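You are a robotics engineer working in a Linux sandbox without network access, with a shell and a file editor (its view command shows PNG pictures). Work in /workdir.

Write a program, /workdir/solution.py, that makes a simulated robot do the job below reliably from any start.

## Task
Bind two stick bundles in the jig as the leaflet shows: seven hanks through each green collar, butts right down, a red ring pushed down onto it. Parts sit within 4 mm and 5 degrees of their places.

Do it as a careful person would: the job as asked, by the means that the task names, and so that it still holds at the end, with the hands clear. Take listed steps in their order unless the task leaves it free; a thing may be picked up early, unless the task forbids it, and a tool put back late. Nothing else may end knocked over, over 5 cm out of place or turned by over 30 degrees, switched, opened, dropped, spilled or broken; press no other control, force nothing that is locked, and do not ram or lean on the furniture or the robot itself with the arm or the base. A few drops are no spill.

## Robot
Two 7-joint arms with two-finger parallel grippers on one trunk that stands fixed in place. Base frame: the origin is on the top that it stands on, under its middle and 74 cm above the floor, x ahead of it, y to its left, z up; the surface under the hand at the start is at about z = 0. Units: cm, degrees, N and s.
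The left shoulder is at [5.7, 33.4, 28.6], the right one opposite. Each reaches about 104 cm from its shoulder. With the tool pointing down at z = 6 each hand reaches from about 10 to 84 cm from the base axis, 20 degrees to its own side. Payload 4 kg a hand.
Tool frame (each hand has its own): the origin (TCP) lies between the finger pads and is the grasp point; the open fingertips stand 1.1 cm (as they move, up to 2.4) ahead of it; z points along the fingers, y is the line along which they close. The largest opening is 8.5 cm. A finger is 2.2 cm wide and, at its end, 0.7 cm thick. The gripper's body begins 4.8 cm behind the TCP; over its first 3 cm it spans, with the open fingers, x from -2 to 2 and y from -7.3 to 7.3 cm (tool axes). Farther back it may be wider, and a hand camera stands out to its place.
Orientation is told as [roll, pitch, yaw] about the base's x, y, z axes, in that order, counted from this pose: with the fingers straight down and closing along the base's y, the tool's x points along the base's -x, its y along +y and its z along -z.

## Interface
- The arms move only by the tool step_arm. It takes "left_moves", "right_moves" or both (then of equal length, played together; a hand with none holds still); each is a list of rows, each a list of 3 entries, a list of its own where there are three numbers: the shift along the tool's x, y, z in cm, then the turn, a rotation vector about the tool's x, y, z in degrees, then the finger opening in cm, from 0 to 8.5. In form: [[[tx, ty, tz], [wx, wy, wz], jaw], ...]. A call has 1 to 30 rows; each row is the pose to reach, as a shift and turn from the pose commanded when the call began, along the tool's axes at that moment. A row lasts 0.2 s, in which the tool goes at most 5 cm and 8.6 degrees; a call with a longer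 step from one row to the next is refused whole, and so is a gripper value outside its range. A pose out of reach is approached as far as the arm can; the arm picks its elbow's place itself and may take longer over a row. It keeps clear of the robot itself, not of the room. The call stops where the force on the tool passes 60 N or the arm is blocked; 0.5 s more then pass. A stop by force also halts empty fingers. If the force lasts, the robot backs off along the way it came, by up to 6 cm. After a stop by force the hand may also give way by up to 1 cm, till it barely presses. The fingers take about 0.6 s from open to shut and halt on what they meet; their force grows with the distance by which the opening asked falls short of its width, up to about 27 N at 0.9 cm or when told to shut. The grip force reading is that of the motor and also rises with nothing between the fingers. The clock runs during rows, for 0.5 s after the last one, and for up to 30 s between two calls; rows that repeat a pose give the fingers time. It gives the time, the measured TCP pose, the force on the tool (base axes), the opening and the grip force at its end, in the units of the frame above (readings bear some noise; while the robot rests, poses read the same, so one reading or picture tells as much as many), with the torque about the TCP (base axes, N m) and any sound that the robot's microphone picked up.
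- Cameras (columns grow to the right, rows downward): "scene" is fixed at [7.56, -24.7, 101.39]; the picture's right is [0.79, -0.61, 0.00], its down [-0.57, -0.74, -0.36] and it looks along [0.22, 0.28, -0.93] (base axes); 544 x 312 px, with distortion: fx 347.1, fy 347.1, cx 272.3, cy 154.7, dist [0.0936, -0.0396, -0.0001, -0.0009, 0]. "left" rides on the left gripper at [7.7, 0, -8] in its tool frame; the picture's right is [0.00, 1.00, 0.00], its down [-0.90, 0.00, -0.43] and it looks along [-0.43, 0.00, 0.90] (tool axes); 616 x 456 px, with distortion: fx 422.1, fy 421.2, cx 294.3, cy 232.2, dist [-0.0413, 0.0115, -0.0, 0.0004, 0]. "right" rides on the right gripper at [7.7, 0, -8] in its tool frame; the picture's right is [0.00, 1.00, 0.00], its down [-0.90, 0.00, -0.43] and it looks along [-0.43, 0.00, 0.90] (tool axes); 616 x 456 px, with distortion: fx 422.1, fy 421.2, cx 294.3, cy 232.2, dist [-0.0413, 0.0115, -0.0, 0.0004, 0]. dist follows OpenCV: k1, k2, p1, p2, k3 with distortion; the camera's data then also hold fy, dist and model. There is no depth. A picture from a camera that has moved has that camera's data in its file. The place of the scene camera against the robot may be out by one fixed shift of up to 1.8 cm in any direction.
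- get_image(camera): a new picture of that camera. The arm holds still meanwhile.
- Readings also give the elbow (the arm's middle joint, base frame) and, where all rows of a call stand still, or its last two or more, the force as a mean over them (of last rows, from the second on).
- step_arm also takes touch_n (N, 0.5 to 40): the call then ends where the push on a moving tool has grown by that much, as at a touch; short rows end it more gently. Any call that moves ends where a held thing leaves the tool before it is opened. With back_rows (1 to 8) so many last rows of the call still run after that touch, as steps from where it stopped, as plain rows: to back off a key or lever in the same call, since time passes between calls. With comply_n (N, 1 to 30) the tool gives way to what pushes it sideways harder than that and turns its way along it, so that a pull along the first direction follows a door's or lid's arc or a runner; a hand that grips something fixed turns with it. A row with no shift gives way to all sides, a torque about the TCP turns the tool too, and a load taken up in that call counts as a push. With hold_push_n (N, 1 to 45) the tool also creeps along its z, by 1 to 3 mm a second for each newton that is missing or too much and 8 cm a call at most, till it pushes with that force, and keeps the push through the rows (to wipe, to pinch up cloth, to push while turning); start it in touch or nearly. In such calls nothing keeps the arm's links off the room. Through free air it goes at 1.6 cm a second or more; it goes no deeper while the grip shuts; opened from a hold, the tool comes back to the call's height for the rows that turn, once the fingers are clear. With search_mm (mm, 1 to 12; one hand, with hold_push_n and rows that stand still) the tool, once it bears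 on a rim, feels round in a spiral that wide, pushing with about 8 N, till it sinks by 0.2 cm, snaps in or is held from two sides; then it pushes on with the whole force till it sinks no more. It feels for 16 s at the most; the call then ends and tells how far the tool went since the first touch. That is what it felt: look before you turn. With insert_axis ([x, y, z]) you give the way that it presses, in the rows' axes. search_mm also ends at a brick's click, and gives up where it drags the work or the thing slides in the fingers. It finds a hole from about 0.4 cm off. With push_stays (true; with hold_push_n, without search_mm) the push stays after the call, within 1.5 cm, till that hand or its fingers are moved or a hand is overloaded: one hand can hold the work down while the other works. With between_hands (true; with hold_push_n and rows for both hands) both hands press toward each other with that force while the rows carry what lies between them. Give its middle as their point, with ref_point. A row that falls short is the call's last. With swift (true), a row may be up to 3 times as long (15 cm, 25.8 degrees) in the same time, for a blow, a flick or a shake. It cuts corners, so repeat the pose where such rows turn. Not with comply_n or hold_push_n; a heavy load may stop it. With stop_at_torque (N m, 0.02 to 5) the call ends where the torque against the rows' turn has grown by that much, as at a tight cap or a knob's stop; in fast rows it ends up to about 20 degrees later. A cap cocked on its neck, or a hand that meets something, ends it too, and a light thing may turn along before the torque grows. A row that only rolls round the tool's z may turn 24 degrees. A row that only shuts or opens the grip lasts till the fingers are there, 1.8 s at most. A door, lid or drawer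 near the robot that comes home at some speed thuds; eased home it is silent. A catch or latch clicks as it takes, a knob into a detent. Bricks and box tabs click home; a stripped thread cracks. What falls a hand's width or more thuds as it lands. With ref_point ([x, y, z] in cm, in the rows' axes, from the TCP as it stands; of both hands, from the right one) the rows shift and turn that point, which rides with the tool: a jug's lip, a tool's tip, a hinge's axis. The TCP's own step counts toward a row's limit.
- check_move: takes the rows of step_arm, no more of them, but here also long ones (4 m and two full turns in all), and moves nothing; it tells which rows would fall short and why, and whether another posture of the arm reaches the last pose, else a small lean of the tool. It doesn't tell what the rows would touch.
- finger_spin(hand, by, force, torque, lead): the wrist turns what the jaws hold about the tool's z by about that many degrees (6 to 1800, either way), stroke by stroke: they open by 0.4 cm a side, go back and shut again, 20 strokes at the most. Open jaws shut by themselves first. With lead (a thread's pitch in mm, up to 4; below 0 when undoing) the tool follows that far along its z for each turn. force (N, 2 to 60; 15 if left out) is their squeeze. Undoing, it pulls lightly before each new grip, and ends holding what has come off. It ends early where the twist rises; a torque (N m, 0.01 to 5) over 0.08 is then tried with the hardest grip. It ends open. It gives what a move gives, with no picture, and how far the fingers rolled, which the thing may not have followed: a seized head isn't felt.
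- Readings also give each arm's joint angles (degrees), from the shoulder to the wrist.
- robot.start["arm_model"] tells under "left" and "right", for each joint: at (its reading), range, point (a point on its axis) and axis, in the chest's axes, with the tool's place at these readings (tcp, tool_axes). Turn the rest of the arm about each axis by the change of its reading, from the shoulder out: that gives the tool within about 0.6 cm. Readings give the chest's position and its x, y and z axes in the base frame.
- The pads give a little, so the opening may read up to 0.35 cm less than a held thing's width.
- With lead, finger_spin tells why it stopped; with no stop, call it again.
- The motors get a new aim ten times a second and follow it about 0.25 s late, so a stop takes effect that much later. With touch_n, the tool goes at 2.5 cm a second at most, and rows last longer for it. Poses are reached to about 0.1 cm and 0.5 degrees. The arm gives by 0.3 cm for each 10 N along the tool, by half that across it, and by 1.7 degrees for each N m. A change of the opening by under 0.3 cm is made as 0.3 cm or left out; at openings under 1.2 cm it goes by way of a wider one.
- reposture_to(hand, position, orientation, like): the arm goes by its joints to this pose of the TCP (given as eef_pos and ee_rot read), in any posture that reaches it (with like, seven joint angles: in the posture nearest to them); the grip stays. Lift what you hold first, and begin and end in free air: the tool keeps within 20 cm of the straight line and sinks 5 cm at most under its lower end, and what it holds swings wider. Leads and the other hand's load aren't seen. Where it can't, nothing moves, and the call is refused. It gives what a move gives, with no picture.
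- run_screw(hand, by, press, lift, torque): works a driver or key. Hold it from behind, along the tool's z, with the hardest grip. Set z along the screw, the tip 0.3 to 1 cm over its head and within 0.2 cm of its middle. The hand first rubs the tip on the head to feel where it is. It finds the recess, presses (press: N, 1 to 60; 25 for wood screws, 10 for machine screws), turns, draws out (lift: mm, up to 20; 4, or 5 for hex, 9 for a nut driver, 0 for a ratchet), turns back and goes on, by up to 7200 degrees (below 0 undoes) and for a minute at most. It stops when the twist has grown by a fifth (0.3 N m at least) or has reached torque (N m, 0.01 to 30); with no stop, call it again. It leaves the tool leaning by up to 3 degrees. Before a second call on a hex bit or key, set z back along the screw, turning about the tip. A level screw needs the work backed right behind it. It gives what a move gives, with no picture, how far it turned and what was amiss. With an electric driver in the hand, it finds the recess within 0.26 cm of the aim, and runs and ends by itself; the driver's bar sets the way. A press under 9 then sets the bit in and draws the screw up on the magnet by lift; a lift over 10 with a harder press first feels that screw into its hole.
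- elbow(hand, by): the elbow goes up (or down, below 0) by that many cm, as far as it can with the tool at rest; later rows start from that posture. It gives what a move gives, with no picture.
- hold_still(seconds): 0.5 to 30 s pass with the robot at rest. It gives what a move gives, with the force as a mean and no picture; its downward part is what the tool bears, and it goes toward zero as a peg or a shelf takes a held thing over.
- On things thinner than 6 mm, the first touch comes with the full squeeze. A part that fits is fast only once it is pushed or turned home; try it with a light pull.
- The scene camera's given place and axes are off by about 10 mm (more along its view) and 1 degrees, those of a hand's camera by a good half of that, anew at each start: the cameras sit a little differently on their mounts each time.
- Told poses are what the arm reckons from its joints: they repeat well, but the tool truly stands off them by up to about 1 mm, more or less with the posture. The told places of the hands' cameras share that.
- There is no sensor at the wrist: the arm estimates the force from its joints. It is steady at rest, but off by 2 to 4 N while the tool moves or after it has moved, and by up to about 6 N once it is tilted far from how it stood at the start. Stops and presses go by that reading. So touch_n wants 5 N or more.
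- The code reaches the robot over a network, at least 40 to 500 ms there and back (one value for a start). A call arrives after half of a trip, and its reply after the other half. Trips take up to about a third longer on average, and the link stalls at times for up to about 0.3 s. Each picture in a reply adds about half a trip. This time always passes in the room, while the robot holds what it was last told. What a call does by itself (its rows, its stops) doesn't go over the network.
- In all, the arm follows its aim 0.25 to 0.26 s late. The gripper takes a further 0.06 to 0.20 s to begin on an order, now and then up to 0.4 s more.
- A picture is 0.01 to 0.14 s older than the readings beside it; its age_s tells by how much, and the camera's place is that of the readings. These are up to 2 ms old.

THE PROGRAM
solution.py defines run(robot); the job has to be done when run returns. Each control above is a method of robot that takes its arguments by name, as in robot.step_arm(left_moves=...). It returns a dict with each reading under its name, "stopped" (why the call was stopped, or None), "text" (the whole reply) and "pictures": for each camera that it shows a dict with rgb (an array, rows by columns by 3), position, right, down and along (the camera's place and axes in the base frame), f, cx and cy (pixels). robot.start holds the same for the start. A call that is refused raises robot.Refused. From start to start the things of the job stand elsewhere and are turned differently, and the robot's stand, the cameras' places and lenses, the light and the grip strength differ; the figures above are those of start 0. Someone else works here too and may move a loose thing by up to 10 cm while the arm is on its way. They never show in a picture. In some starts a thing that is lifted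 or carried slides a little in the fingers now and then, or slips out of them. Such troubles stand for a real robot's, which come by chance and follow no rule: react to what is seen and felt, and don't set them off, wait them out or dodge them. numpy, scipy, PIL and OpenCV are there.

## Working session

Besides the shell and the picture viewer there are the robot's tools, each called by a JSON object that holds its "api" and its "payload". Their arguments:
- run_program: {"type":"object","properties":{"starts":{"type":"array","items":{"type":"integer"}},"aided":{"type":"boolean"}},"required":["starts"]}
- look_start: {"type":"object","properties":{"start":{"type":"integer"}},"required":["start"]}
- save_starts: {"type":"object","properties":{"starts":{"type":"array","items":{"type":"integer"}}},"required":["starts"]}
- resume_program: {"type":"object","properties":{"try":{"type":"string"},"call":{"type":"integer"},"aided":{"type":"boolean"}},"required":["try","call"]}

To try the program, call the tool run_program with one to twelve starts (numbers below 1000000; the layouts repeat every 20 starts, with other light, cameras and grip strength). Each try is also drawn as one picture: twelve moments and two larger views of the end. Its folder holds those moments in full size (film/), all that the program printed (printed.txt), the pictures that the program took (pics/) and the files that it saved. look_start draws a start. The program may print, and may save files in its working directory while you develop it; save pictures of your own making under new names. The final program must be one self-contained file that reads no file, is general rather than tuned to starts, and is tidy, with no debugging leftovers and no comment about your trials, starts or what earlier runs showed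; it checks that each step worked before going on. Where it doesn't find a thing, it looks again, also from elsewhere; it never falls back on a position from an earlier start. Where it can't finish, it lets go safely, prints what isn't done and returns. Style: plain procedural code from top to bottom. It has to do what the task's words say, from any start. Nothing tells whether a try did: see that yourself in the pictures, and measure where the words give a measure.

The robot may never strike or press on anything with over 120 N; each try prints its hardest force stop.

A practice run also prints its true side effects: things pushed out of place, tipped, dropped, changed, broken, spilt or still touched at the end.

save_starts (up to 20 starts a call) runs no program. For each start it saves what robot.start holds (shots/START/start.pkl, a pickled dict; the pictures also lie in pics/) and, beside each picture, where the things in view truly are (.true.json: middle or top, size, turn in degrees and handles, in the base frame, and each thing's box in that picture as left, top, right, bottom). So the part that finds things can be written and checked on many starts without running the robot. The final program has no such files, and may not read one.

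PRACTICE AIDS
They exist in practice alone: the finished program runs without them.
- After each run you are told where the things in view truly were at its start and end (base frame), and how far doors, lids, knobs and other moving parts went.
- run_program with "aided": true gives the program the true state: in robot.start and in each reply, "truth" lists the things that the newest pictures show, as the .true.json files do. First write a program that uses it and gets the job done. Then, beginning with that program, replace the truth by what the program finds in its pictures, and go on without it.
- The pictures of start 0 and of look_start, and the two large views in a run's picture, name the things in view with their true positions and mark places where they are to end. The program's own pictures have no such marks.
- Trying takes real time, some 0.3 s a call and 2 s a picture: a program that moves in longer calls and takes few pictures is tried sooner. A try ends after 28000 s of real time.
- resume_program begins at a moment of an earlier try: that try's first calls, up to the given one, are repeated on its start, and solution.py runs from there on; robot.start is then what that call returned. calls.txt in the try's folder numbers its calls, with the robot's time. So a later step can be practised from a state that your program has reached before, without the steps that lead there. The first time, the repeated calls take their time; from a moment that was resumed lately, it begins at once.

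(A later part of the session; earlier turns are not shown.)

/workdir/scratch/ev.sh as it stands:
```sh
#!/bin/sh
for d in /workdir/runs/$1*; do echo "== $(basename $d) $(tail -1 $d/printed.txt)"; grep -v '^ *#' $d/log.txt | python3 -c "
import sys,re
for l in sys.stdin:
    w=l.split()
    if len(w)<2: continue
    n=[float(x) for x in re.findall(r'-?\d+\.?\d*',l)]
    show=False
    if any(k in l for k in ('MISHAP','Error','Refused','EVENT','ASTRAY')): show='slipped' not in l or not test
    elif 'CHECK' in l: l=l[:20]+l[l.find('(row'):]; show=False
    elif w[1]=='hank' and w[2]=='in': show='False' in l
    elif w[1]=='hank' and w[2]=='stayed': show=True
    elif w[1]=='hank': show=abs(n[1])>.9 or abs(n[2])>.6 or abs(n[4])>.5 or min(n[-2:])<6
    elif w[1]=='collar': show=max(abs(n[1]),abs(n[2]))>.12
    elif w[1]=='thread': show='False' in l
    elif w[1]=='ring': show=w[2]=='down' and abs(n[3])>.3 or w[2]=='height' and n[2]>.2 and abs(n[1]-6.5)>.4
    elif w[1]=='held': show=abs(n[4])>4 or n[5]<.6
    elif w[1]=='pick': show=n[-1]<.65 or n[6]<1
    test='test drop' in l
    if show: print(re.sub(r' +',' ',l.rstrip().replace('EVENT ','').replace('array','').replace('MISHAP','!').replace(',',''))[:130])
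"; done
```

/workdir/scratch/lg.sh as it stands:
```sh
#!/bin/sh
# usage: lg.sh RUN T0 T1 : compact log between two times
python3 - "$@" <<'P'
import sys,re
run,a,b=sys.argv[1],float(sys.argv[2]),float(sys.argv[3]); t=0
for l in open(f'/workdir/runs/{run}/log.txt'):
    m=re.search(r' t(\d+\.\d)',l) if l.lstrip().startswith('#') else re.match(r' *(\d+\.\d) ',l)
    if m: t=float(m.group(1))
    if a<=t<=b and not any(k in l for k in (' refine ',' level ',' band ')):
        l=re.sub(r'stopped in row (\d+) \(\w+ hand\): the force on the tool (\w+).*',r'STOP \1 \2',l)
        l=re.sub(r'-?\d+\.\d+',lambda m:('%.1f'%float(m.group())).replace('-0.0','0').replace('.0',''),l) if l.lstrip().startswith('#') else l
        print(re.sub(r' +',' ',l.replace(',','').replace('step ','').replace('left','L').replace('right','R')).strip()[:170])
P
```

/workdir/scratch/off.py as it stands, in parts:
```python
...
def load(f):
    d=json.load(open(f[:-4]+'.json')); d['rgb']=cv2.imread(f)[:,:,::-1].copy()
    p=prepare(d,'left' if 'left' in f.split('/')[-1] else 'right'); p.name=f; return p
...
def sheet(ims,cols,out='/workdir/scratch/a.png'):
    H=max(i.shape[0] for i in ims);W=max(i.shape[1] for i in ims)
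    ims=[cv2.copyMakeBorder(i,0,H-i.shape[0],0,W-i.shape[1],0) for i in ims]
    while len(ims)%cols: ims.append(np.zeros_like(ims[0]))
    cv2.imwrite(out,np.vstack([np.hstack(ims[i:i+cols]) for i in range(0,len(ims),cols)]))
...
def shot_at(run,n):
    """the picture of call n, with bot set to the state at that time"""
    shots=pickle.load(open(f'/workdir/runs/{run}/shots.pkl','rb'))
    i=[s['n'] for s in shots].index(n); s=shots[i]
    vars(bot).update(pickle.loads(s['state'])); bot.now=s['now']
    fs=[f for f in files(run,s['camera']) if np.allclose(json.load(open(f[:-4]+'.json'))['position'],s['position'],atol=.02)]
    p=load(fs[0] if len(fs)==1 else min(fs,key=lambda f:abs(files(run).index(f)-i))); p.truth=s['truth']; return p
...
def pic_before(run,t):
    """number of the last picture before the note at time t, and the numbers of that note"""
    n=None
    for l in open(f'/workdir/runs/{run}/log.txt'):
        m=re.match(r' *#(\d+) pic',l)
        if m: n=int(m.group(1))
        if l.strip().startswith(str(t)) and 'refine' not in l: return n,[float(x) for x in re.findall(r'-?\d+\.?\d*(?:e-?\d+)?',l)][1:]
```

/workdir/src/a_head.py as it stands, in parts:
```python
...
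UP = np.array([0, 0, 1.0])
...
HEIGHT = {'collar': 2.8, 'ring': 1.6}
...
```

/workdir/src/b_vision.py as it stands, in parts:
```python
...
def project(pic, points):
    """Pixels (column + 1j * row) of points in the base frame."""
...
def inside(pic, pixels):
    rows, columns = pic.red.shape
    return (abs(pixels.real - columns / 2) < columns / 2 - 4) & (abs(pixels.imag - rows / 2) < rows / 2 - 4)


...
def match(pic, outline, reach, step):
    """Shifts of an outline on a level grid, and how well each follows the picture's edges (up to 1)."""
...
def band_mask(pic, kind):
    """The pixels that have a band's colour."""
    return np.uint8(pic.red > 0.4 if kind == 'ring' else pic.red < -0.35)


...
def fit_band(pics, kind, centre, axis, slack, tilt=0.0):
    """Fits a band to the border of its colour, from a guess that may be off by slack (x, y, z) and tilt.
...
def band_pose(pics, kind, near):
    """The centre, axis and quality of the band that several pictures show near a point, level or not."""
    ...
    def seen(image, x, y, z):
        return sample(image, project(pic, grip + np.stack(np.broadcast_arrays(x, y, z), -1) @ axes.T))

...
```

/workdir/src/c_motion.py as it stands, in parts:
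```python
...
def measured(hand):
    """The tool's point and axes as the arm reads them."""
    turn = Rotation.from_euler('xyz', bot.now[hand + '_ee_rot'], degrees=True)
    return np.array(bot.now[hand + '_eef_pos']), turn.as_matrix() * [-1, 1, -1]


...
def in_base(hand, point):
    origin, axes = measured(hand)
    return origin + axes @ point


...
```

{"api": "run_program", "payload": {"starts": [139,140,141,142,143,144,145,146,147,148]}}

```text
start 139: the program ran to its end; ended at 878 s after 414 calls; force stops 0; side effects: none; picture: runs/029_start139/film.png
truly, at the start (base frame, cm): palm stick hank middle [42.6, 34.5, 13.3], turned -90.0 degrees; palm stick hank middle [42.6, 29.5, 13.3], turned -90.0 degrees; palm stick hank middle [42.6, 24.5, 13.3], turned -90.0 degrees; palm stick hank middle [42.6, 19.5, 13.3], turned -90.0 degrees; palm stick hank middle [37.6, 32.0, 13.3], turned -90.0 degrees; palm stick hank middle [37.6, 27.0, 13.3], turned -90.0 degrees; palm stick hank middle [37.6, 22.0, 13.3], turned -90.0 degrees; green raffia collar middle [24.4, 16.9, 1.4], turned 82.0 degrees; red raffia ring middle [16.8, 24.3, 0.8], turned -130.0 degrees; palm stick hank middle [42.6, -17.5, 13.3], turned -90.0 degrees; palm stick hank middle [42.6, -22.5, 13.3], turned -90.0 degrees; palm stick hank middle [42.6, -27.5, 13.3], turned -90.0 degrees; palm stick hank middle [42.6, -32.5, 13.3], turned -90.0 degrees; palm stick hank middle [37.6, -20.0, 13.3], turned -90.0 degrees; palm stick hank middle [37.6, -25.0, 13.3], turned -90.0 degrees; palm stick hank middle [37.6, -30.0, 13.3], turned -90.0 degrees
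truly, at the end (base frame, cm): palm stick hank middle [33.3, 8.7, 13.7], turned -90.0 degrees; palm stick hank middle [34.5, 9.4, 13.7], turned -90.0 degrees; palm stick hank middle [35.8, 8.7, 13.7], turned -90.0 degrees; palm stick hank middle [34.5, 8.0, 13.7], turned -90.0 degrees; palm stick hank middle [33.4, 7.4, 13.7], turned -90.0 degrees; palm stick hank middle [34.5, 6.6, 13.7], turned -85.0 degrees; palm stick hank middle [35.7, 7.3, 13.7], turned -90.0 degrees; green raffia collar middle [34.5, 7.9, 4.8], turned 83.0 degrees; red raffia ring middle [34.5, 8.0, 7.0], turned 0.0 degrees; palm stick hank middle [34.5, -6.0, 13.7], turned -90.0 degrees; palm stick hank middle [35.7, -6.7, 13.7], turned -90.0 degrees; palm stick hank middle [34.6, -7.3, 13.7], turned -90.0 degrees; palm stick hank middle [33.4, -6.7, 13.7], turned -90.0 degrees; palm stick hank middle [35.7, -5.3, 13.7], turned -90.0 degrees; palm stick hank middle [34.6, -4.8, 13.7], turned -90.0 degrees; palm stick hank middle [33.5, -5.5, 13.7], turned -90.0 degrees
Both bundles are bound.

start 140: the program ran to its end; ended at 1113 s after 517 calls; force stops 0; side effects: none; picture: runs/029_start140/film.png
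truly, at the start (base frame, cm): palm stick hank middle [37.6, 24.5, 13.3], turned -90.0 degrees; palm stick hank middle [37.6, 19.5, 13.3], turned -90.0 degrees; palm stick hank middle [37.6, 14.5, 13.3], turned -90.0 degrees; palm stick hank middle [37.6, 9.5, 13.3], turned -90.0 degrees; palm stick hank middle [32.6, 22.0, 13.3], turned -90.0 degrees; palm stick hank middle [32.6, 17.0, 13.3], turned -90.0 degrees; palm stick hank middle [32.6, 12.0, 13.3], turned -90.0 degrees; green raffia collar middle [12.1, -1.6, 1.4], turned 6.0 degrees; red raffia ring middle [22.7, 25.0, 0.8], turned -13.0 degrees; palm stick hank middle [37.6, -27.5, 13.3], turned -90.0 degrees; palm stick hank middle [37.6, -32.5, 13.3], turned -90.0 degrees; palm stick hank middle [37.6, -37.5, 13.3], turned -90.0 degrees; palm stick hank middle [37.6, -42.5, 13.3], turned -90.0 degrees; palm stick hank middle [32.6, -30.0, 13.3], turned -90.0 degrees; palm stick hank middle [32.6, -35.0, 13.3], turned -90.0 degrees; palm stick hank middle [32.6, -40.0, 13.3], turned -90.0 degrees
truly, at the end (base frame, cm): palm stick hank middle [28.4, -1.3, 13.7], turned -91.0 degrees; palm stick hank middle [29.5, -0.9, 13.7], turned -91.0 degrees; palm stick hank middle [30.7, -1.3, 13.7], turned -90.0 degrees; palm stick hank middle [29.5, -2.2, 13.7], turned -90.0 degrees; palm stick hank middle [28.3, -2.7, 13.7], turned -90.0 degrees; palm stick hank middle [29.5, -3.4, 13.7], turned -91.0 degrees; palm stick hank middle [30.6, -2.7, 13.7], turned -90.0 degrees; green raffia collar middle [29.5, -2.0, 4.8], turned -38.0 degrees; red raffia ring middle [29.5, -2.1, 7.0], turned -61.0 degrees; palm stick hank middle [29.5, -16.0, 13.7], turned -90.0 degrees; palm stick hank middle [30.7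, -16.7, 13.7], turned -90.0 degrees; palm stick hank middle [29.5, -17.4, 13.7], turned -90.0 degrees; palm stick hank middle [28.5, -16.7, 13.7], turned -90.0 degrees; palm stick hank middle [30.6, -15.3, 13.7], turned -92.0 degrees; palm stick hank middle [29.5, -14.7, 13.7], turned -90.0 degrees; palm stick hank middle [28.3, -15.3, 13.7], turned -90.0 degrees
Both bundles are bound.

start 141: the program ran to its end; ended at 871 s after 424 calls; force stops 0; side effects: none; picture: runs/029_start141/film.png
truly, at the start (base frame, cm): palm stick hank middle [42.6, 34.5, 13.3], turned -90.0 degrees; palm stick hank middle [42.6, 29.5, 13.3], turned -90.0 degrees; palm stick hank middle [42.6, 24.5, 13.3], turned -90.0 degrees; palm stick hank middle [42.6, 19.5, 13.3], turned -90.0 degrees; palm stick hank middle [37.6, 32.0, 13.3], turned -90.0 degrees; palm stick hank middle [37.6, 27.0, 13.3], turned -90.0 degrees; palm stick hank middle [37.6, 22.0, 13.3], turned -90.0 degrees; green raffia collar middle [20.1, 14.8, 1.4], turned 90.0 degrees; red raffia ring middle [22.8, 25.9, 0.8], turned -108.0 degrees; palm stick hank middle [42.6, -17.5, 13.3], turned -90.0 degrees; palm stick hank middle [42.6, -22.5, 13.3], turned -90.0 degrees; palm stick hank middle [42.6, -27.5, 13.3], turned -90.0 degrees; palm stick hank middle [42.6, -32.5, 13.3], turned -90.0 degrees; palm stick hank middle [37.6, -20.0, 13.3], turned -90.0 degrees; palm stick hank middle [37.6, -25.0, 13.3], turned -90.0 degrees; palm stick hank middle [37.6, -30.0, 13.3], turned -90.0 degrees
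truly, at the end (base frame, cm): palm stick hank middle [33.3, 8.7, 13.7], turned -90.0 degrees; palm stick hank middle [34.5, 9.4, 13.7], turned -90.0 degrees; palm stick hank middle [35.7, 8.7, 13.7], turned -90.0 degrees; palm stick hank middle [34.5, 8.0, 13.7], turned -90.0 degrees; palm stick hank middle [33.5, 7.4, 13.7], turned -90.0 degrees; palm stick hank middle [34.5, 6.8, 13.7], turned -90.0 degrees; palm stick hank middle [35.7, 7.3, 13.7], turned -90.0 degrees; green raffia collar middle [34.5, 8.1, 4.8], turned 90.0 degrees; red raffia ring middle [34.5, 8.1, 7.0], turned 161.0 degrees; palm stick hank middle [34.5, -6.0, 13.7], turned -90.0 degrees; palm stick hank middle [35.7, -6.7, 13.7], turned -89.0 degrees; palm stick hank middle [34.5, -7.3, 13.7], turned -90.0 degrees; palm stick hank middle [33.4, -6.7, 13.7], turned -90.0 degrees; palm stick hank middle [35.7, -5.3, 13.7], turned -90.0 degrees; palm stick hank middle [34.5, -4.7, 13.7], turned -90.0 degrees; palm stick hank middle [33.3, -5.3, 13.7], turned -90.0 degrees
Both bundles are bound.

start 142: the program ran to its end; ended at 915 s after 409 calls; force stops 0; side effects: none; picture: runs/029_start142/film.png
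truly, at the start (base frame, cm): palm stick hank middle [42.6, 34.5, 13.3], turned -90.0 degrees; palm stick hank middle [42.6, 29.5, 13.3], turned -90.0 degrees; palm stick hank middle [42.6, 24.5, 13.3], turned -90.0 degrees; palm stick hank middle [42.6, 19.5, 13.3], turned -90.0 degrees; palm stick hank middle [37.6, 32.0, 13.3], turned -90.0 degrees; palm stick hank middle [37.6, 27.0, 13.3], turned -90.0 degrees; palm stick hank middle [37.6, 22.0, 13.3], turned -90.0 degrees; green raffia collar middle [19.1, 17.2, 1.4], turned -4.0 degrees; red raffia ring middle [17.0, 32.1, 0.8], turned 118.0 degrees; palm stick hank middle [42.6, -17.5, 13.3], turned -90.0 degrees; palm stick hank middle [42.6, -22.5, 13.3], turned -90.0 degrees; palm stick hank middle [42.6, -27.5, 13.3], turned -90.0 degrees; palm stick hank middle [42.6, -32.5, 13.3], turned -90.0 degrees; palm stick hank middle [37.6, -20.0, 13.3], turned -90.0 degrees; palm stick hank middle [37.6, -25.0, 13.3], turned -90.0 degrees; palm stick hank middle [37.6, -30.0, 13.3], turned -90.0 degrees
truly, at the end (base frame, cm): palm stick hank middle [33.3, 8.7, 13.7], turned -90.0 degrees; palm stick hank middle [34.5, 9.3, 13.7], turned -90.0 degrees; palm stick hank middle [35.6, 8.8, 13.7], turned -90.0 degrees; palm stick hank middle [34.5, 8.0, 13.7], turned -90.0 degrees; palm stick hank middle [33.5, 7.5, 13.7], turned -90.0 degrees; palm stick hank middle [34.5, 6.8, 13.7], turned -90.0 degrees; palm stick hank middle [35.7, 7.3, 13.7], turned -90.0 degrees; green raffia collar middle [34.4, 8.0, 4.8], turned 0.0 degrees; red raffia ring middle [34.5, 8.1, 7.0], turned 159.0 degrees; palm stick hank middle [34.5, -5.9, 13.7], turned -90.0 degrees; palm stick hank middle [35.6, -6.6, 13.7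], turned -90.0 degrees; palm stick hank middle [34.5, -7.4, 13.7], turned -91.0 degrees; palm stick hank middle [33.4, -6.7, 13.7], turned -90.0 degrees; palm stick hank middle [35.7, -5.3, 13.7], turned -89.0 degrees; palm stick hank middle [34.5, -4.7, 13.7], turned -90.0 degrees; palm stick hank middle [33.4, -5.3, 13.7], turned -90.0 degrees
Both bundles are bound.

start 143: the program ran to its end; ended at 934 s after 411 calls; force stops 0; side effects: none; picture: runs/029_start143/film.png
truly, at the start (base frame, cm): palm stick hank middle [42.6, 34.5, 13.3], turned -90.0 degrees; palm stick hank middle [42.6, 29.5, 13.3], turned -90.0 degrees; palm stick hank middle [42.6, 24.5, 13.3], turned -90.0 degrees; palm stick hank middle [42.6, 19.5, 13.3], turned -90.0 degrees; palm stick hank middle [37.6, 32.0, 13.3], turned -90.0 degrees; palm stick hank middle [37.6, 27.0, 13.3], turned -90.0 degrees; palm stick hank middle [37.6, 22.0, 13.3], turned -90.0 degrees; green raffia collar middle [21.2, -0.3, 1.4], turned -89.0 degrees; red raffia ring middle [12.2, 15.9, 0.8], turned 55.0 degrees; palm stick hank middle [42.6, -17.5, 13.3], turned -90.0 degrees; palm stick hank middle [42.6, -22.5, 13.3], turned -90.0 degrees; palm stick hank middle [42.6, -27.5, 13.3], turned -90.0 degrees; palm stick hank middle [42.6, -32.5, 13.3], turned -90.0 degrees; palm stick hank middle [37.6, -20.0, 13.3], turned -90.0 degrees; palm stick hank middle [37.6, -25.0, 13.3], turned -90.0 degrees; palm stick hank middle [37.6, -30.0, 13.3], turned -90.0 degrees
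truly, at the end (base frame, cm): palm stick hank middle [33.3, 8.7, 13.7], turned -90.0 degrees; palm stick hank middle [34.5, 9.4, 13.7], turned -90.0 degrees; palm stick hank middle [35.6, 8.7, 13.7], turned -90.0 degrees; palm stick hank middle [34.5, 8.0, 13.7], turned -90.0 degrees; palm stick hank middle [33.4, 7.4, 13.7], turned -90.0 degrees; palm stick hank middle [34.5, 6.8, 13.7], turned -90.0 degrees; palm stick hank middle [35.6, 7.3, 13.7], turned -90.0 degrees; green raffia collar middle [34.4, 7.9, 4.8], turned -85.0 degrees; red raffia ring middle [34.4, 8.0, 7.0], turned -151.0 degrees; palm stick hank middle [34.5, -5.8, 13.7], turned -90.0 degrees; palm stick hank middle [35.6, -6.5, 13.7], turned -92.0 degrees; palm stick hank middle [34.5, -7.0, 13.7], turned -90.0 degrees; palm stick hank middle [33.3, -6.7, 13.7], turned -90.0 degrees; palm stick hank middle [35.7, -5.2, 13.7], turned -90.0 degrees; palm stick hank middle [34.5, -4.5, 13.7], turned -90.0 degrees; palm stick hank middle [33.3, -5.3, 13.7], turned -90.0 degrees
Both bundles are bound.

start 144: the program ran to its end; ended at 1095 s after 533 calls; force stops 0; side effects: none; picture: runs/029_start144/film.png
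truly, at the start (base frame, cm): palm stick hank middle [42.6, 29.5, 13.3], turned -90.0 degrees; palm stick hank middle [42.6, 24.5, 13.3], turned -90.0 degrees; palm stick hank middle [42.6, 19.5, 13.3], turned -90.0 degrees; palm stick hank middle [42.6, 14.5, 13.3], turned -90.0 degrees; palm stick hank middle [37.6, 27.0, 13.3], turned -90.0 degrees; palm stick hank middle [37.6, 22.0, 13.3], turned -90.0 degrees; palm stick hank middle [37.6, 17.0, 13.3], turned -90.0 degrees; green raffia collar middle [11.6, 4.2, 1.4], turned 63.0 degrees; red raffia ring middle [29.2, 21.1, 0.8], turned -65.0 degrees; palm stick hank middle [42.6, -22.5, 13.3], turned -90.0 degrees; palm stick hank middle [42.6, -27.5, 13.3], turned -90.0 degrees; palm stick hank middle [42.6, -32.5, 13.3], turned -90.0 degrees; palm stick hank middle [42.6, -37.5, 13.3], turned -90.0 degrees; palm stick hank middle [37.6, -25.0, 13.3], turned -90.0 degrees; palm stick hank middle [37.6, -30.0, 13.3], turned -90.0 degrees; palm stick hank middle [37.6, -35.0, 13.3], turned -90.0 degrees
truly, at the end (base frame, cm): palm stick hank middle [33.4, 3.7, 13.7], turned -90.0 degrees; palm stick hank middle [34.5, 4.3, 13.7], turned 30.0 degrees; palm stick hank middle [35.7, 3.7, 13.7], turned -87.0 degrees; palm stick hank middle [34.5, 3.0, 13.7], turned -90.0 degrees; palm stick hank middle [33.3, 2.3, 13.7], turned -90.0 degrees; palm stick hank middle [34.5, 1.6, 13.7], turned -90.0 degrees; palm stick hank middle [35.7, 2.3, 13.7], turned -90.0 degrees; green raffia collar middle [34.5, 2.9, 4.8], turned -29.0 degrees; red raffia ring middle [34.6, 3.0, 7.0], turned -140.0 degrees; palm stick hank middle [34.5, -11.0, 13.7], turned -90.0 degrees; palm stick hank middle [35.7, -11.7,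 13.7], turned -90.0 degrees; palm stick hank middle [34.4, -12.3, 13.7], turned -180.0 degrees; palm stick hank middle [33.3, -11.7, 13.7], turned -90.0 degrees; palm stick hank middle [35.7, -10.3, 13.7], turned -90.0 degrees; palm stick hank middle [34.5, -9.8, 13.7], turned -90.0 degrees; palm stick hank middle [33.4, -10.4, 13.7], turned -90.0 degrees
Both bundles are bound.

start 145: the program ran to its end; ended at 779 s after 413 calls; force stops 0; side effects: none; picture: runs/029_start145/film.png
truly, at the start (base frame, cm): palm stick hank middle [37.6, 34.5, 13.3], turned -90.0 degrees; palm stick hank middle [37.6, 29.5, 13.3], turned -90.0 degrees; palm stick hank middle [37.6, 24.5, 13.3], turned -90.0 degrees; palm stick hank middle [37.6, 19.5, 13.3], turned -90.0 degrees; palm stick hank middle [32.6, 32.0, 13.3], turned -90.0 degrees; palm stick hank middle [32.6, 27.0, 13.3], turned -90.0 degrees; palm stick hank middle [32.6, 22.0, 13.3], turned -90.0 degrees; green raffia collar middle [17.8, 16.8, 1.4], turned -32.0 degrees; red raffia ring middle [18.1, 27.1, 0.8], turned -165.0 degrees; palm stick hank middle [37.6, -17.5, 13.3], turned -90.0 degrees; palm stick hank middle [37.6, -22.5, 13.3], turned -90.0 degrees; palm stick hank middle [37.6, -27.5, 13.3], turned -90.0 degrees; palm stick hank middle [37.6, -32.5, 13.3], turned -90.0 degrees; palm stick hank middle [32.6, -20.0, 13.3], turned -90.0 degrees; palm stick hank middle [32.6, -25.0, 13.3], turned -90.0 degrees; palm stick hank middle [32.6, -30.0, 13.3], turned -90.0 degrees
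truly, at the end (base frame, cm): palm stick hank middle [28.3, 8.7, 13.7], turned -90.0 degrees; palm stick hank middle [29.4, 9.4, 13.7], turned -90.0 degrees; palm stick hank middle [30.6, 8.6, 13.7], turned -90.0 degrees; palm stick hank middle [29.5, 8.0, 13.7], turned -90.0 degrees; palm stick hank middle [28.4, 7.5, 13.7], turned -88.0 degrees; palm stick hank middle [29.6, 6.8, 13.7], turned -90.0 degrees; palm stick hank middle [30.7, 7.4, 13.7], turned -90.0 degrees; green raffia collar middle [29.4, 8.0, 4.8], turned -31.0 degrees; red raffia ring middle [29.6, 8.0, 7.0], turned -15.0 degrees; palm stick hank middle [29.5, -6.0, 13.7], turned -90.0 degrees; palm stick hank middle [30.7, -6.7, 13.7], turned -90.0 degrees; palm stick hank middle [28.4, -6.7, 13.7], turned -90.0 degrees; palm stick hank middle [30.6, -5.3, 13.7], turned -90.0 degrees; palm stick hank middle [29.5, -4.7, 13.7], turned -90.0 degrees; palm stick hank middle [28.4, -5.4, 13.7], turned -90.0 degrees; green raffia collar middle [29.5, -5.9, 4.8], turned 136.0 degrees
Both bundles are bound.

start 146: the program ran to its end; ended at 814 s after 412 calls; force stops 0; side effects: none; picture: runs/029_start146/film.png
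truly, at the start (base frame, cm): palm stick hank middle [32.6, 34.5, 13.3], turned -90.0 degrees; palm stick hank middle [32.6, 29.5, 13.3], turned -90.0 degrees; palm stick hank middle [32.6, 24.5, 13.3], turned -90.0 degrees; palm stick hank middle [32.6, 19.5, 13.3], turned -90.0 degrees; palm stick hank middle [27.6, 32.0, 13.3], turned -90.0 degrees; palm stick hank middle [27.6, 27.0, 13.3], turned -90.0 degrees; palm stick hank middle [27.6, 22.0, 13.3], turned -90.0 degrees; green raffia collar middle [17.4, 18.7, 1.4], turned 165.0 degrees; red raffia ring middle [6.2, 17.5, 0.8], turned -172.0 degrees; palm stick hank middle [32.6, -17.5, 13.3], turned -90.0 degrees; palm stick hank middle [32.6, -22.5, 13.3], turned -90.0 degrees; palm stick hank middle [32.6, -27.5, 13.3], turned -90.0 degrees; palm stick hank middle [32.6, -32.5, 13.3], turned -90.0 degrees; palm stick hank middle [27.6, -20.0, 13.3], turned -90.0 degrees; palm stick hank middle [27.6, -25.0, 13.3], turned -90.0 degrees; palm stick hank middle [27.6, -30.0, 13.3], turned -90.0 degrees
truly, at the end (base frame, cm): palm stick hank middle [23.4, 8.7, 13.7], turned -90.0 degrees; palm stick hank middle [24.5, 9.2, 13.7], turned -89.0 degrees; palm stick hank middle [25.6, 8.6, 13.7], turned -89.0 degrees; palm stick hank middle [24.5, 8.0, 13.7], turned -90.0 degrees; palm stick hank middle [23.3, 7.3, 13.7], turned -90.0 degrees; palm stick hank middle [25.7, 7.3, 13.7], turned -90.0 degrees; green raffia collar middle [24.5, 8.0, 4.8], turned 164.0 degrees; red raffia ring middle [24.5, 7.9, 7.0], turned -84.0 degrees; palm stick hank middle [24.5, -6.0, 13.7], turned -90.0 degrees; palm stick hank middle [25.7, -6.6, 13.7], turned -90.0 degrees; palm stick hank middle [23.4, -6.6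, 13.7], turned -87.0 degrees; palm stick hank middle [25.6, -5.4, 13.7], turned -90.0 degrees; palm stick hank middle [24.5, -4.6, 13.7], turned -90.0 degrees; palm stick hank middle [23.5, -5.3, 13.7], turned -90.0 degrees; green raffia collar middle [24.5, -6.1, 4.8], turned -169.0 degrees; red raffia ring middle [24.5, -6.0, 7.0], turned -75.0 degrees
Both bundles are bound.

start 147: the program ran to its end; ended at 795 s after 408 calls; force stops 0; side effects: none; picture: runs/029_start147/film.png
truly, at the start (base frame, cm): palm stick hank middle [42.6, 24.5, 13.3], turned -90.0 degrees; palm stick hank middle [42.6, 19.5, 13.3], turned -90.0 degrees; palm stick hank middle [42.6, 14.5, 13.3], turned -90.0 degrees; palm stick hank middle [42.6, 9.5, 13.3], turned -90.0 degrees; palm stick hank middle [37.6, 22.0, 13.3], turned -90.0 degrees; palm stick hank middle [37.6, 17.0, 13.3], turned -90.0 degrees; palm stick hank middle [37.6, 12.0, 13.3], turned -90.0 degrees; green raffia collar middle [20.5, -1.5, 1.4], turned -37.0 degrees; red raffia ring middle [21.9, 22.2, 0.8], turned 3.0 degrees; palm stick hank middle [42.6, -27.5, 13.3], turned -90.0 degrees; palm stick hank middle [42.6, -32.5, 13.3], turned -90.0 degrees; palm stick hank middle [42.6, -37.5, 13.3], turned -90.0 degrees; palm stick hank middle [42.6, -42.5, 13.3], turned -90.0 degrees; palm stick hank middle [37.6, -30.0, 13.3], turned -90.0 degrees; palm stick hank middle [37.6, -35.0, 13.3], turned -90.0 degrees; palm stick hank middle [37.6, -40.0, 13.3], turned -90.0 degrees
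truly, at the end (base frame, cm): palm stick hank middle [33.3, -1.3, 13.7], turned -90.0 degrees; palm stick hank middle [34.6, -0.7, 13.7], turned -90.0 degrees; palm stick hank middle [35.7, -1.4, 13.7], turned -90.0 degrees; palm stick hank middle [34.5, -2.0, 13.7], turned -90.0 degrees; palm stick hank middle [33.3, -2.7, 13.7], turned -90.0 degrees; palm stick hank middle [34.5, -3.3, 13.7], turned -90.0 degrees; palm stick hank middle [35.7, -2.6, 13.7], turned -90.0 degrees; green raffia collar middle [34.5, -2.0, 4.8], turned -36.0 degrees; red raffia ring middle [34.6, -2.0, 7.0], turned -29.0 degrees; palm stick hank middle [34.3, -15.9, 13.7], turned -90.0 degrees; palm stick hank middle [35.4, -16.5, 13.7], turned -91.0 degrees; palm stick hank middle [33.3, -16.7, 13.7], turned -90.0 degrees; palm stick hank middle [35.7, -15.3, 13.7], turned -91.0 degrees; palm stick hank middle [34.5, -14.6, 13.7], turned -90.0 degrees; palm stick hank middle [33.3, -15.2, 13.7], turned -90.0 degrees; green raffia collar middle [34.5, -16.1, 4.8], turned 32.0 degrees
Both bundles are bound.

start 148: the program ran to its end; ended at 753 s after 417 calls; force stops 0; side effects: none; picture: runs/029_start148/film.png
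truly, at the start (base frame, cm): palm stick hank middle [42.6, 24.5, 13.3], turned -90.0 degrees; palm stick hank middle [42.6, 19.5, 13.3], turned -90.0 degrees; palm stick hank middle [42.6, 14.5, 13.3], turned -90.0 degrees; palm stick hank middle [42.6, 9.5, 13.3], turned -90.0 degrees; palm stick hank middle [37.6, 22.0, 13.3], turned -90.0 degrees; palm stick hank middle [37.6, 17.0, 13.3], turned -90.0 degrees; palm stick hank middle [37.6, 12.0, 13.3], turned -90.0 degrees; green raffia collar middle [18.3, -5.9, 1.4], turned -144.0 degrees; red raffia ring middle [28.1, 18.2, 0.8], turned -38.0 degrees; palm stick hank middle [42.6, -27.5, 13.3], turned -90.0 degrees; palm stick hank middle [42.6, -32.5, 13.3], turned -90.0 degrees; palm stick hank middle [42.6, -37.5, 13.3], turned -90.0 degrees; palm stick hank middle [42.6, -42.5, 13.3], turned -90.0 degrees; palm stick hank middle [37.6, -30.0, 13.3], turned -90.0 degrees; palm stick hank middle [37.6, -35.0, 13.3], turned -90.0 degrees; palm stick hank middle [37.6, -40.0, 13.3], turned -90.0 degrees
truly, at the end (base frame, cm): palm stick hank middle [33.3, -1.3, 13.7], turned -90.0 degrees; palm stick hank middle [34.5, -0.7, 13.7], turned -90.0 degrees; palm stick hank middle [35.7, -1.3, 13.7], turned -90.0 degrees; palm stick hank middle [34.5, -1.9, 13.7], turned -90.0 degrees; palm stick hank middle [33.3, -2.7, 13.7], turned -90.0 degrees; palm stick hank middle [35.6, -2.7, 13.7], turned -90.0 degrees; green raffia collar middle [34.6, -1.9, 4.8], turned -151.0 degrees; red raffia ring middle [34.4, -1.9, 7.0], turned -114.0 degrees; palm stick hank middle [34.5, -16.0, 13.7], turned -90.0 degrees; palm stick hank middle [35.6, -16.6, 13.7], turned -90.0 degrees; palm stick hank middle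 [34.5, -17.5, 13.7], turned -90.0 degrees; palm stick hank middle [33.4, -16.7, 13.7], turned -90.0 degrees; palm stick hank middle [35.6, -15.3, 13.7], turned -90.0 degrees; palm stick hank middle [34.5, -14.7, 13.7], turned -90.0 degrees; palm stick hank middle [33.4, -15.3, 13.7], turned -90.0 degrees; green raffia collar middle [34.5, -16.1, 4.8], turned -1.0 degrees
Both bundles are bound.
```

```bash
cd /workdir; sh scratch/ev.sh 029 | cut -c1-120
```

```text
== 029_start139 Both bundles are bound.
 232.8 hank in left None [-0.31 0.12 24.52] [ 0.09 -0.06 5.62] False [1.1 -0.4 1.5]
 275.5 hank in right None [-0.06 0. 24.39] [ 0. -0. 4.78] False [2.3 2.9 -0.3]
== 029_start140 Both bundles are bound.
 122.2 pick collar [ 7.13 -11.25 1.41] [0.81 0.41 0.42] [-0.3 -0.16 0. ] 0.44
 129.9 ! seat_collar right the fingers did not close on the part
 190.1 pick collar [ 1.45 -8.43 3.41] [0. 0. 1.] [-1.11 0.58 0. ] 0.38
 197.6 ! seat_collar right the fingers did not close on the part
 288.0 ! seat_collar right the collar had to be laid flat first
 402.4 ASTRAY left 1.07
 919.2 held ring [-0.68 -0.01 1.5 ] 4.69 0.88
1067.2 thread 0.4 120 False [ 0.3 -0.27 -0.01] [-0.5 0.2 1.6]
1078.7 thread 0.4 195 False [ 0.4 0.17 -0.56] [-0.9 -1.2 0.6]
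== 029_start141 Both bundles are bound.
 196.3 collar [-0.1 -0.13 0. ] 0.92
 232.1 hank in left None [-0.13 0.24 24.64] [ 0.04 -0.05 5.39] False [0.5 -1.5 3.8]
 465.5 hank in left 30 [-0.06 0.02 24.58] [0.08 0.06 7.69] False [-0.1 1.1 2.4]
== 029_start142 Both bundles are bound.
 380.0 hank [-0. 0.97 -0.02 -0.08] [-0.08 0.01 -0. ] [15.58 17.23 24.46]
 472.4 hank [-0.15 1.08 0.04 0.22] [-0.04 0. -0. ] [26.84 25.32 31.75]
 880.7 held ring [-0.78 -0.07 1.57] 4.13 0.97
== 029_start143 Both bundles are bound.
 242.4 hank in left None [-0.03 -0.12 24.4 ] [ 0.02 -0.06 5.72] False [-0.3 1.0 1.8]
 898.4 held ring [-0.7 0. 1.44] 5.82 0.94
== 029_start144 Both bundles are bound.
 115.1 collar [-0.06 0.14 0. ] 0.98
 328.6 ! add_hank right the part slipped out of the fingers
 386.0 found (([26.66 10.67 0.61]) ([ 0.02 -1. 0.01]))
 649.0 ! add_hank left the part slipped out of the fingers
 707.6 found (([ 11.14 -11.74 0.91]) ([ 0.55 0.83 -0. ]))
 761.5 hank [-0.02 0.63 -0.12 -0.24] [-0.04 0. -0. ] [48.25 13.93 24.65]
== 029_start145 Both bundles are bound.
== 029_start146 Both bundles are bound.
 775.1 held ring [-0.8 0.05 1.57] 4.21 0.9
 782.2 thread 0.4 120 False [-0.07 -0.04 0.06] [-1.0 -1.7 3.6]
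== 029_start147 Both bundles are bound.
== 029_start148 Both bundles are bound.
 149.9 ASTRAY left 1.08
 723.7 held ring [-0.69 0.07 1.54] 5.86 0.99
```

```bash
cd /workdir; ls runs/029_start143 runs/029_start143/film | tr '\n' ' '; ls runs/029_start143/pics | tail -4; sh scratch/lg.sh 029_start140 108 290 | grep -v "pic [LR]\|repo\| 44.5\]\| 42.[0-9]\]\|CHECK" | cut -c1-75 | head -50; grep " band collar" runs/029_start140/log.txt | head -8 | sed 's/  */ /g'
```

```text
runs/029_start143: calls.txt film film.png log.txt pics printed.txt shots.pkl solution.py states.pkl  runs/029_start143/film: 00_0s.png 01_37s.png 02_60s.png 03_94s.png 04_139s.png 05_215s.png 06_273s.png 07_387s.png 08_540s.png 09_707s.png 10_787s.png 11_934s.png 453_right.json
453_right.png
462_right.json
462_right.png
#72 R t122.2 [11 -9.3 9.8] [0.2 -45.2 -153.2] F[-1.6 1.2 1.3] w7 q[ -88 -63
122.2 pick collar [ 7.13 -11.25 1.41] [0.81 0.41 0.42] [-0.3 -0.16 0. ] 0.4
#74 R t123.9 [7.5 -11.1 5.7] [0.2 -45.2 -153.2] F[0.6 1.7 0] w7 q[ -86 -67 
#75 R t126.3 [7.6 -11 2.2] [0.2 -45.2 -153.3] F[-0.9 1.1 2.3] w7 q[ -87 -71
#76 R t127.9 [7.6 -11 2.5] [0 -45.2 -153.1] F[1.1 0.5 3.9] w0 q[ -87 -71 -1
#77 R t129.9 [7.7 -11 2.5] [0 -45.2 -153.1] F[0.5 -0.1 -0.7] w7 q[ -87 -71 
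129.9 MISHAP seat_collar R the fingers did not close on the part
#78 L t130.9 [38 42 44] [-0.1 0 89.9] F[1.1 -1.2 0.3] w8.5 q[-16 3 0 79 0 9
#80 R t134.7 [7.6 -11.1 37.1] [0.2 -44.7 -153.3] F[-1.3 -0.4 -1.6] w7 q[ -8
#82 R t142.7 [38 -42 44] [0.1 0.1 -90.2] F[0.2 1.9 -0.1] w8.5 q[-26 3 -10 7
159.6 way R 12 4 42.28 [ 1.45 -8.43 5.41 60. 0. 0. ] 13.03
#100 R t190.1 [1.4 -8.4 14.4] [0 0.1 60.1] F[1.7 -1.1 -0.1] w7 q[ -43 -12 -
190.1 pick collar [ 1.45 -8.43 3.41] [0. 0. 1.] [-1.11 0.58 0. ] 0.38
#102 R t192.1 [0.4 -7.9 8.9] [0 0.1 60] F[-0.2 0.9 -1] w7 q[ -53 -21 -143 1
#103 R t194.4 [0.4 -7.9 5.4] [0 0.1 60] F[0.2 -0.4 2.8] w7 q[ -66 -26 -158 
#104 R t196 [0.3 -7.9 5.4] [0.1 0.1 60] F[0.1 -0.1 2.8] w0 q[ -66 -26 -158 
#105 R t197.6 [0.3 -7.9 5.4] [0.1 0.1 60] F[-0.1 -0.3 2.8] w7 q[ -66 -26 -1
197.6 MISHAP seat_collar R the fingers did not close on the part
#106 L t198.5 [38 42 44] [-0.1 0 89.9] F[1 -1.4 0.2] w8.5 q[-16 3 0 79 0 98
#108 R t201.9 [0.3 -7.9 37] [0.2 0 60] F[0 1.1 -2.6] w7 q[ -41 8 -146 101 5
#110 R t210.8 [38 -42 44] [0 0 -89.9] F[0.8 0.8 -0.9] w8.5 q[-16 3 0 79 0 9
260.1 way L 39 4 44.0 [ 0.4 -9. 3.61 90. -15. 0. ] 1.5
#129 L t262.8 [38 42 44] [-0.1 0 89.9] F[1.3 -1.3 0.3] w7 q[-16 3 0 79 0 98
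#130 L t268.8 [0.4 -10.3 12.4] [0 -15.1 89.8] F[2.3 0.2 0.9] w7 q[ 69 50 -5
268.8 pick collar [ 0.4 -8.69 1.4 ] [0. 0. 1.] [0.23 0.1 0. ] 0.72
#132 L t270.6 [0.7 -8.9 7] [0 -15.1 89.7] F[1.1 -1.8 2.4] w7 q[ 69 53 -48 9
#133 L t273 [0.6 -8.9 3.6] [0 -15.1 89.8] F[0.7 -1.3 2.4] w7 q[ 70 56 -46 9
#134 L t274.9 [0.6 -8.9 3.6] [0 -15.1 89.8] F[0.8 -1.1 2.5] w4.8 q[ 70 56 -
#135 L t276.4 [0.7 -8.9 11.6] [0 -15.1 89.8] F[0.6 1 0.9] w4.8 q[ 68 49 -50
276.4 way L 66 4 13.0 [ 19.83 -9.15 3.61 45. -15.1 0. ] 3.58
#137 L t279.4 [18.9 -10 12.4] [0 -15.3 44.9] F[0 -0.6 1.4] w4.8 q[ 50 51 -5
#138 L t280.6 [19.9 -9.1 6.7] [0 -15.3 45] F[-0.2 0.3 1.5] w4.8 q[ 50 55 -5
#139 L t285.2 [19.8 -9.2 3.6] [0 -15.3 45] F[-1.7 -0.2 2.1] w4.8 q[ 51 58 -
#140 L t286.6 [19.8 -9.2 3.6] [0 -15.3 45] F[-1.4 -0.2 1.6] w7.1 q[ 51 58 -
#141 L t288 [18.9 -10.1 10.5] [0 -15.3 45] F[-0.6 0.2 0.6] w7.1 q[ 51 52 -5
288.0 MISHAP seat_collar R the collar had to be laid flat first
 94.0 band collar [12.04 -1.85 1.5 ] 5 [11.97 -1.7 1.34] [0. 0. 1.] 0.74
 94.0 band collar [ 7.22 -11.26 1.5 ] 5 [ 7.13 -11.25 1.41] [0.81 0.41 0.42] 0.95
 159.6 band collar [12.04 -1.77 1.5 ] 5 [12. -1.71 1.37] [0. 0. 1.] 0.74
 159.6 band collar [ 2.97 -8.83 1. ] 5 [ 1.45 -8.43 3.41] [0. 0. 1.] 0.57
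 228.1 band collar [12.07 -1.73 1.5 ] 5 [12.03 -1.69 1.46] [0. 0. 1.] 0.73
 228.1 band collar [ 3.04 -8.84 1. ] 5 [ 0.4 -8.69 1.21] [0. 0. 1.] 0.73
 316.4 band collar [12.02 -1.75 1.5 ] 5 [12.01 -1.71 1.42] [0. 0. 1.] 0.73
 316.4 band collar [20.01 -9.01 2. ] 5 [19.92 -9.06 1.39] [0. 0. 1.] 0.78
```

```bash
cd /workdir; python3 - <<'P'
exec(open('scratch/off.py').read())
run='029_start140'
n,v=pic_before(run,'94.0')
shots=[s['n'] for s in pickle.load(open(f'runs/{run}/shots.pkl','rb')) if s['n']<=n][-5:]
ims=[]
for k,c,R in [(k,(7.1,-11.25,1.4),35) for k in shots]+[(73,(7.1,-11.25,1.4),130),(101,(.4,-8.7,1.4),130)]:
    p=shot_at(run,k); u=project(p,np.array(c)); x,y=int(u.real)+200,int(u.imag)+200
    pad=lambda a:cv2.copyMakeBorder(a,200,200,200,200,0)[y-R:y+R,x-R:x+R]
    a=cv2.resize(pad(p.shot['rgb'][:,:,::-1]),(210,210),interpolation=cv2.INTER_CUBIC)
    m=cv2.resize(pad(np.dstack([band_mask(p,'collar')*255]*3)),(210,210),interpolation=0)
    ims.append(np.vstack([a,m]))
sheet(ims,7)
P
```

```text
(no output)
```

View /workdir/scratch/a.png

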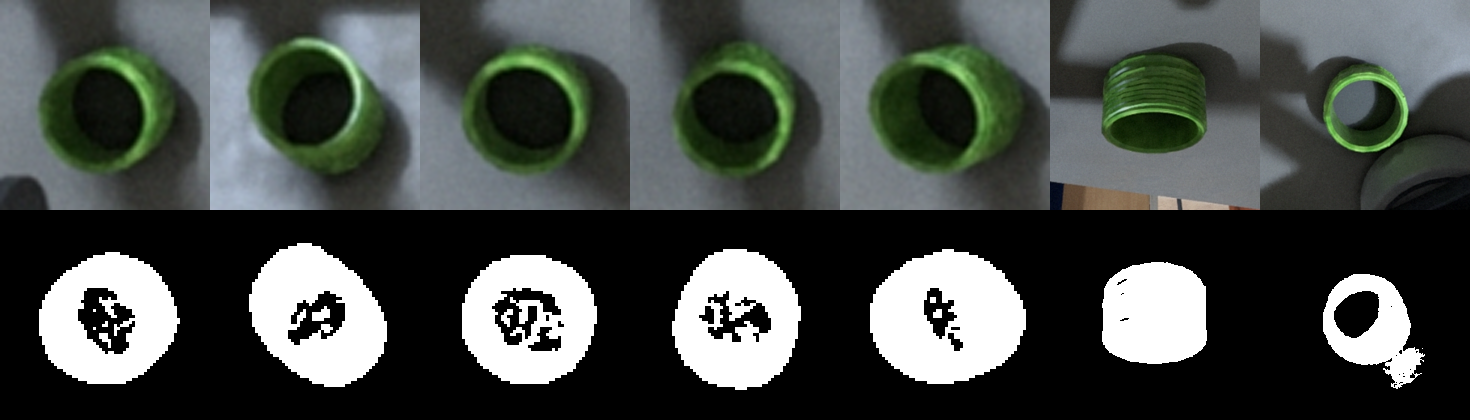

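```bash
cd /workdir; cat > scratch/thr.py <<'P'
exec(open('/workdir/scratch/off.py').read())
from multiprocessing import Pool
def note(*a): pass
cv2.setNumThreads(1)
def job(d):
    global band_mask
    run=d.split('/')[-1]; L=open(d+'/log.txt').read().split('\n'); out={}
    def pics_before(i,k): return [int(m.group(1)) for m in (re.match(r' *#(\d+) pic',x) for x in L[:i]) if m][-k:]
    for kind in ('collar','ring'):
        i=[i for i,l in enumerate(L) if f' pick {kind}' in l]
        if not i: continue
        i=i[0]; v=[float(x) for x in re.findall(r'-?\d+\.?\d*',L[i])]; c=np.array(v[1:4]); c[2]=HEIGHT[kind]/2
        ns=pics_before(i,6); pics=[shot_at(run,n) for n in ns]
        j=[j for j,l in enumerate(L) if f' held {kind}' in l][0]; hv=[float(x) for x in re.findall(r'-?\d+\.?\d*',L[j])]
        hp=shot_at(run,pics_before(j,1)[0]); hc=in_base(hp.hand,np.array(hv[1:4]))
        for t in (0.35,0.5,0.6,0.7,'a'):
            def band_mask(pic,kind,t=t):
                x=pic.red if kind=='ring' else -pic.red
                if t=='a': return np.uint8(x>np.maximum(0.35,0.42*cv2.dilate(cv2.blur(x,(3,3)),np.ones((31,31),np.uint8))))
                return np.uint8(x>t)
            cc=fit_band(pics[:5],kind,c,UP,(1,1,2))[0]
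            sh=sorted(fit_band([p],kind,cc,UP,(.1,.1,0))[2] for p in pics[:5])
            h=fit_band([hp],kind,hc,UP,(.5,.5,.5),8)
            out[kind,t]=(np.mean(sh[-2:]),cc[2]-c[2],fit_band(pics[5:],kind,c,UP,(1,1,0))[2],h[2],*((h[0]-hc)@measured(hp.hand)[1]))
    return out
if __name__=='__main__':
    ds=sorted(glob.glob('/workdir/runs/02[349]*')+glob.glob('/workdir/runs/014*')+glob.glob('/workdir/runs/020*'))
    ds=[d for d in ds if glob.glob(d+'/shots.pkl')]
    def safe(d):
        try: return job(d)
        except Exception as e: return {}
    with Pool(6) as p: R=p.map(safe,ds)
    for k in R[-1]:
        a=np.array([r[k] for r in R if k in r]); print(k,len(a),'survey',np.percentile(a[:,0],[0,10,50]),'dz',np.percentile(abs(a[:,1]),[50,100]),'pick',np.percentile(a[:,2],[0,10,50]),'held',np.percentile(a[:,3],[0,10,50]),'shift',a[:,4:].mean(0),a[:,4:].std(0))
P
nproc; OMP_NUM_THREADS=1 timeout 560 python3 scratch/thr.py
```

```text
2
('collar', 0.35) 30 survey [0.55 0.88 0.93] dz [0.05 0.19] pick [0.81 0.83 0.9 ] held [0.87 0.88 0.92] shift [ 0.05  0.01 -0.07] [0.07 0.03 0.09]
('collar', 0.5) 30 survey [0.58 0.82 0.89] dz [0.06 0.29] pick [0.8  0.82 0.9 ] held [0.93 0.96 1.  ] shift [ 0.04 -0.01 -0.05] [0.06 0.04 0.08]
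('collar', 0.6) 30 survey [0.59 0.79 0.85] dz [0.08 0.34] pick [0.77 0.81 0.91] held [0.96 0.98 1.  ] shift [ 0.01 -0.02  0.01] [0.05 0.04 0.08]
('collar', 0.7) 30 survey [0.58 0.79 0.85] dz [0.11 0.45] pick [0.76 0.82 0.9 ] held [0.96 1.   1.  ] shift [-0.02 -0.03  0.06] [0.06 0.04 0.09]
('collar', 'a') 30 survey [0.55 0.77 0.89] dz [0.08 0.48] pick [0.8  0.81 0.9 ] held [0.93 0.96 1.  ] shift [ 0.02 -0.01 -0.01] [0.07 0.04 0.1 ]
('ring', 0.35) 28 survey [0.76 0.87 0.96] dz [0.07 0.38] pick [0.9  0.97 1.  ] held [0.92 0.96 1.  ] shift [ 0.01  0.   -0.01] [0.07 0.01 0.11]
('ring', 0.5) 28 survey [0.66 0.71 0.85] dz [0.07 0.25] pick [0.88 0.9  0.94] held [0.87 0.89 0.96] shift [-0.06 -0.01  0.09] [0.09 0.03 0.14]
('ring', 0.6) 28 survey [0.51 0.54 0.65] dz [0.11 0.98] pick [0.59 0.64 0.77] held [0.67 0.74 0.87] shift [-0.28 -0.03  0.36] [0.23 0.1  0.31]
('ring', 0.7) 28 survey [0.02 0.09 0.25] dz [0.46 4.65] pick [0.24 0.37 0.51] held [0.44 0.53 0.74] shift [-0.62 -0.03  0.69] [0.31 0.17 0.34]
('ring', 'a') 28 survey [0.76 0.87 0.96] dz [0.06 0.38] pick [0.9  0.97 1.  ] held [0.92 0.96 1.  ] shift [ 0.01  0.   -0.01] [0.07 0.01 0.1 ]
scipy/optimize/_numdiff.py:686: RuntimeWarning: invalid value encountered in subtract
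  df = [f_eval - f0 for f_eval in f_evals]
scipy/optimize/_numdiff.py:686: RuntimeWarning: invalid value encountered in subtract
  df = [f_eval - f0 for f_eval in f_evals]
```

```bash
cd /workdir; cat > scratch/tilt.py <<'P'
exec(open('/workdir/scratch/off.py').read())
notes=[]
def note(*a): notes.append(a)
for d in sorted(glob.glob('/workdir/runs/0[12]*')):
    run=d.split('/')[-1]
    if not glob.glob(d+'/shots.pkl'): continue
    L=open(d+'/log.txt').read().split('\n'); seen=[]
    for i,l in enumerate(L):
        if ' band collar' in l:
            v=[float(x) for x in re.findall(r'-?\d+\.?\d*',l)]
            if len(v)==12 and v[10]<1 and v[-1]>0.7 and v[7]<3.5 and not any(np.linalg.norm(np.array(v[5:7])-s)<2 for s in seen):
                seen.append(np.array(v[5:7]))
                ns=[int(m.group(1)) for m in (re.match(r' *#(\d+) pic',k) for k in L[:i]) if m][-5:]
                pics=[shot_at(run,n) for n in ns]; res=[]
                for t in (0.35,0.5):
                    def band_mask(pic,kind): return np.uint8(pic.red<-t)
                    notes.clear(); c,a,q=band_pose([p for p in pics if inside(p,project(p,np.array(v[1:4])))],'collar',np.array(v[1:4]))
                    res.append((t,round(float(a[2]),2),round(float(q),2),'low',round(float(c[2]-a[2]*1.4-np.hypot(*a[:2])*2.35),1),'lev',round(float(notes[0][1][2]),2) if notes else ''))
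                print(run,v[5:8],res)
P
timeout 550 python3 scratch/tilt.py 2>&1 | cut -c1-170
```

```text
020_start120 [7.24, -11.23, 1.54] [(0.35, 0.44, 0.9, 'low', -1.2, 'lev', 0.59), (0.5, 0.42, 0.88, 'low', -1.2, 'lev', 0.58)]
020_start120 [21.78, -8.67, 2.48] [(0.35, 0.05, 1.0, 'low', 0.1, 'lev', 0.28), (0.5, 0.04, 0.99, 'low', 0.0, 'lev', 0.29)]
023_start127 [34.89, -16.37, 2.2] [(0.35, 0.75, 0.77, 'low', 2.2, 'lev', 0.34), (0.5, 1.0, 0.76, 'low', 3.3, 'lev', 0.76)]
024_start130 [27.47, 16.22, 1.65] [(0.35, 1.0, 0.73, 'low', 0.0, 'lev', 0.73), (0.5, 1.0, 0.71, 'low', 0.1, 'lev', 0.71)]
029_start140 [7.13, -11.25, 1.41] [(0.35, 0.43, 0.95, 'low', -1.3, 'lev', 0.55), (0.5, 0.98, 0.87, 'low', -0.6, 'lev', 0.59)]
```

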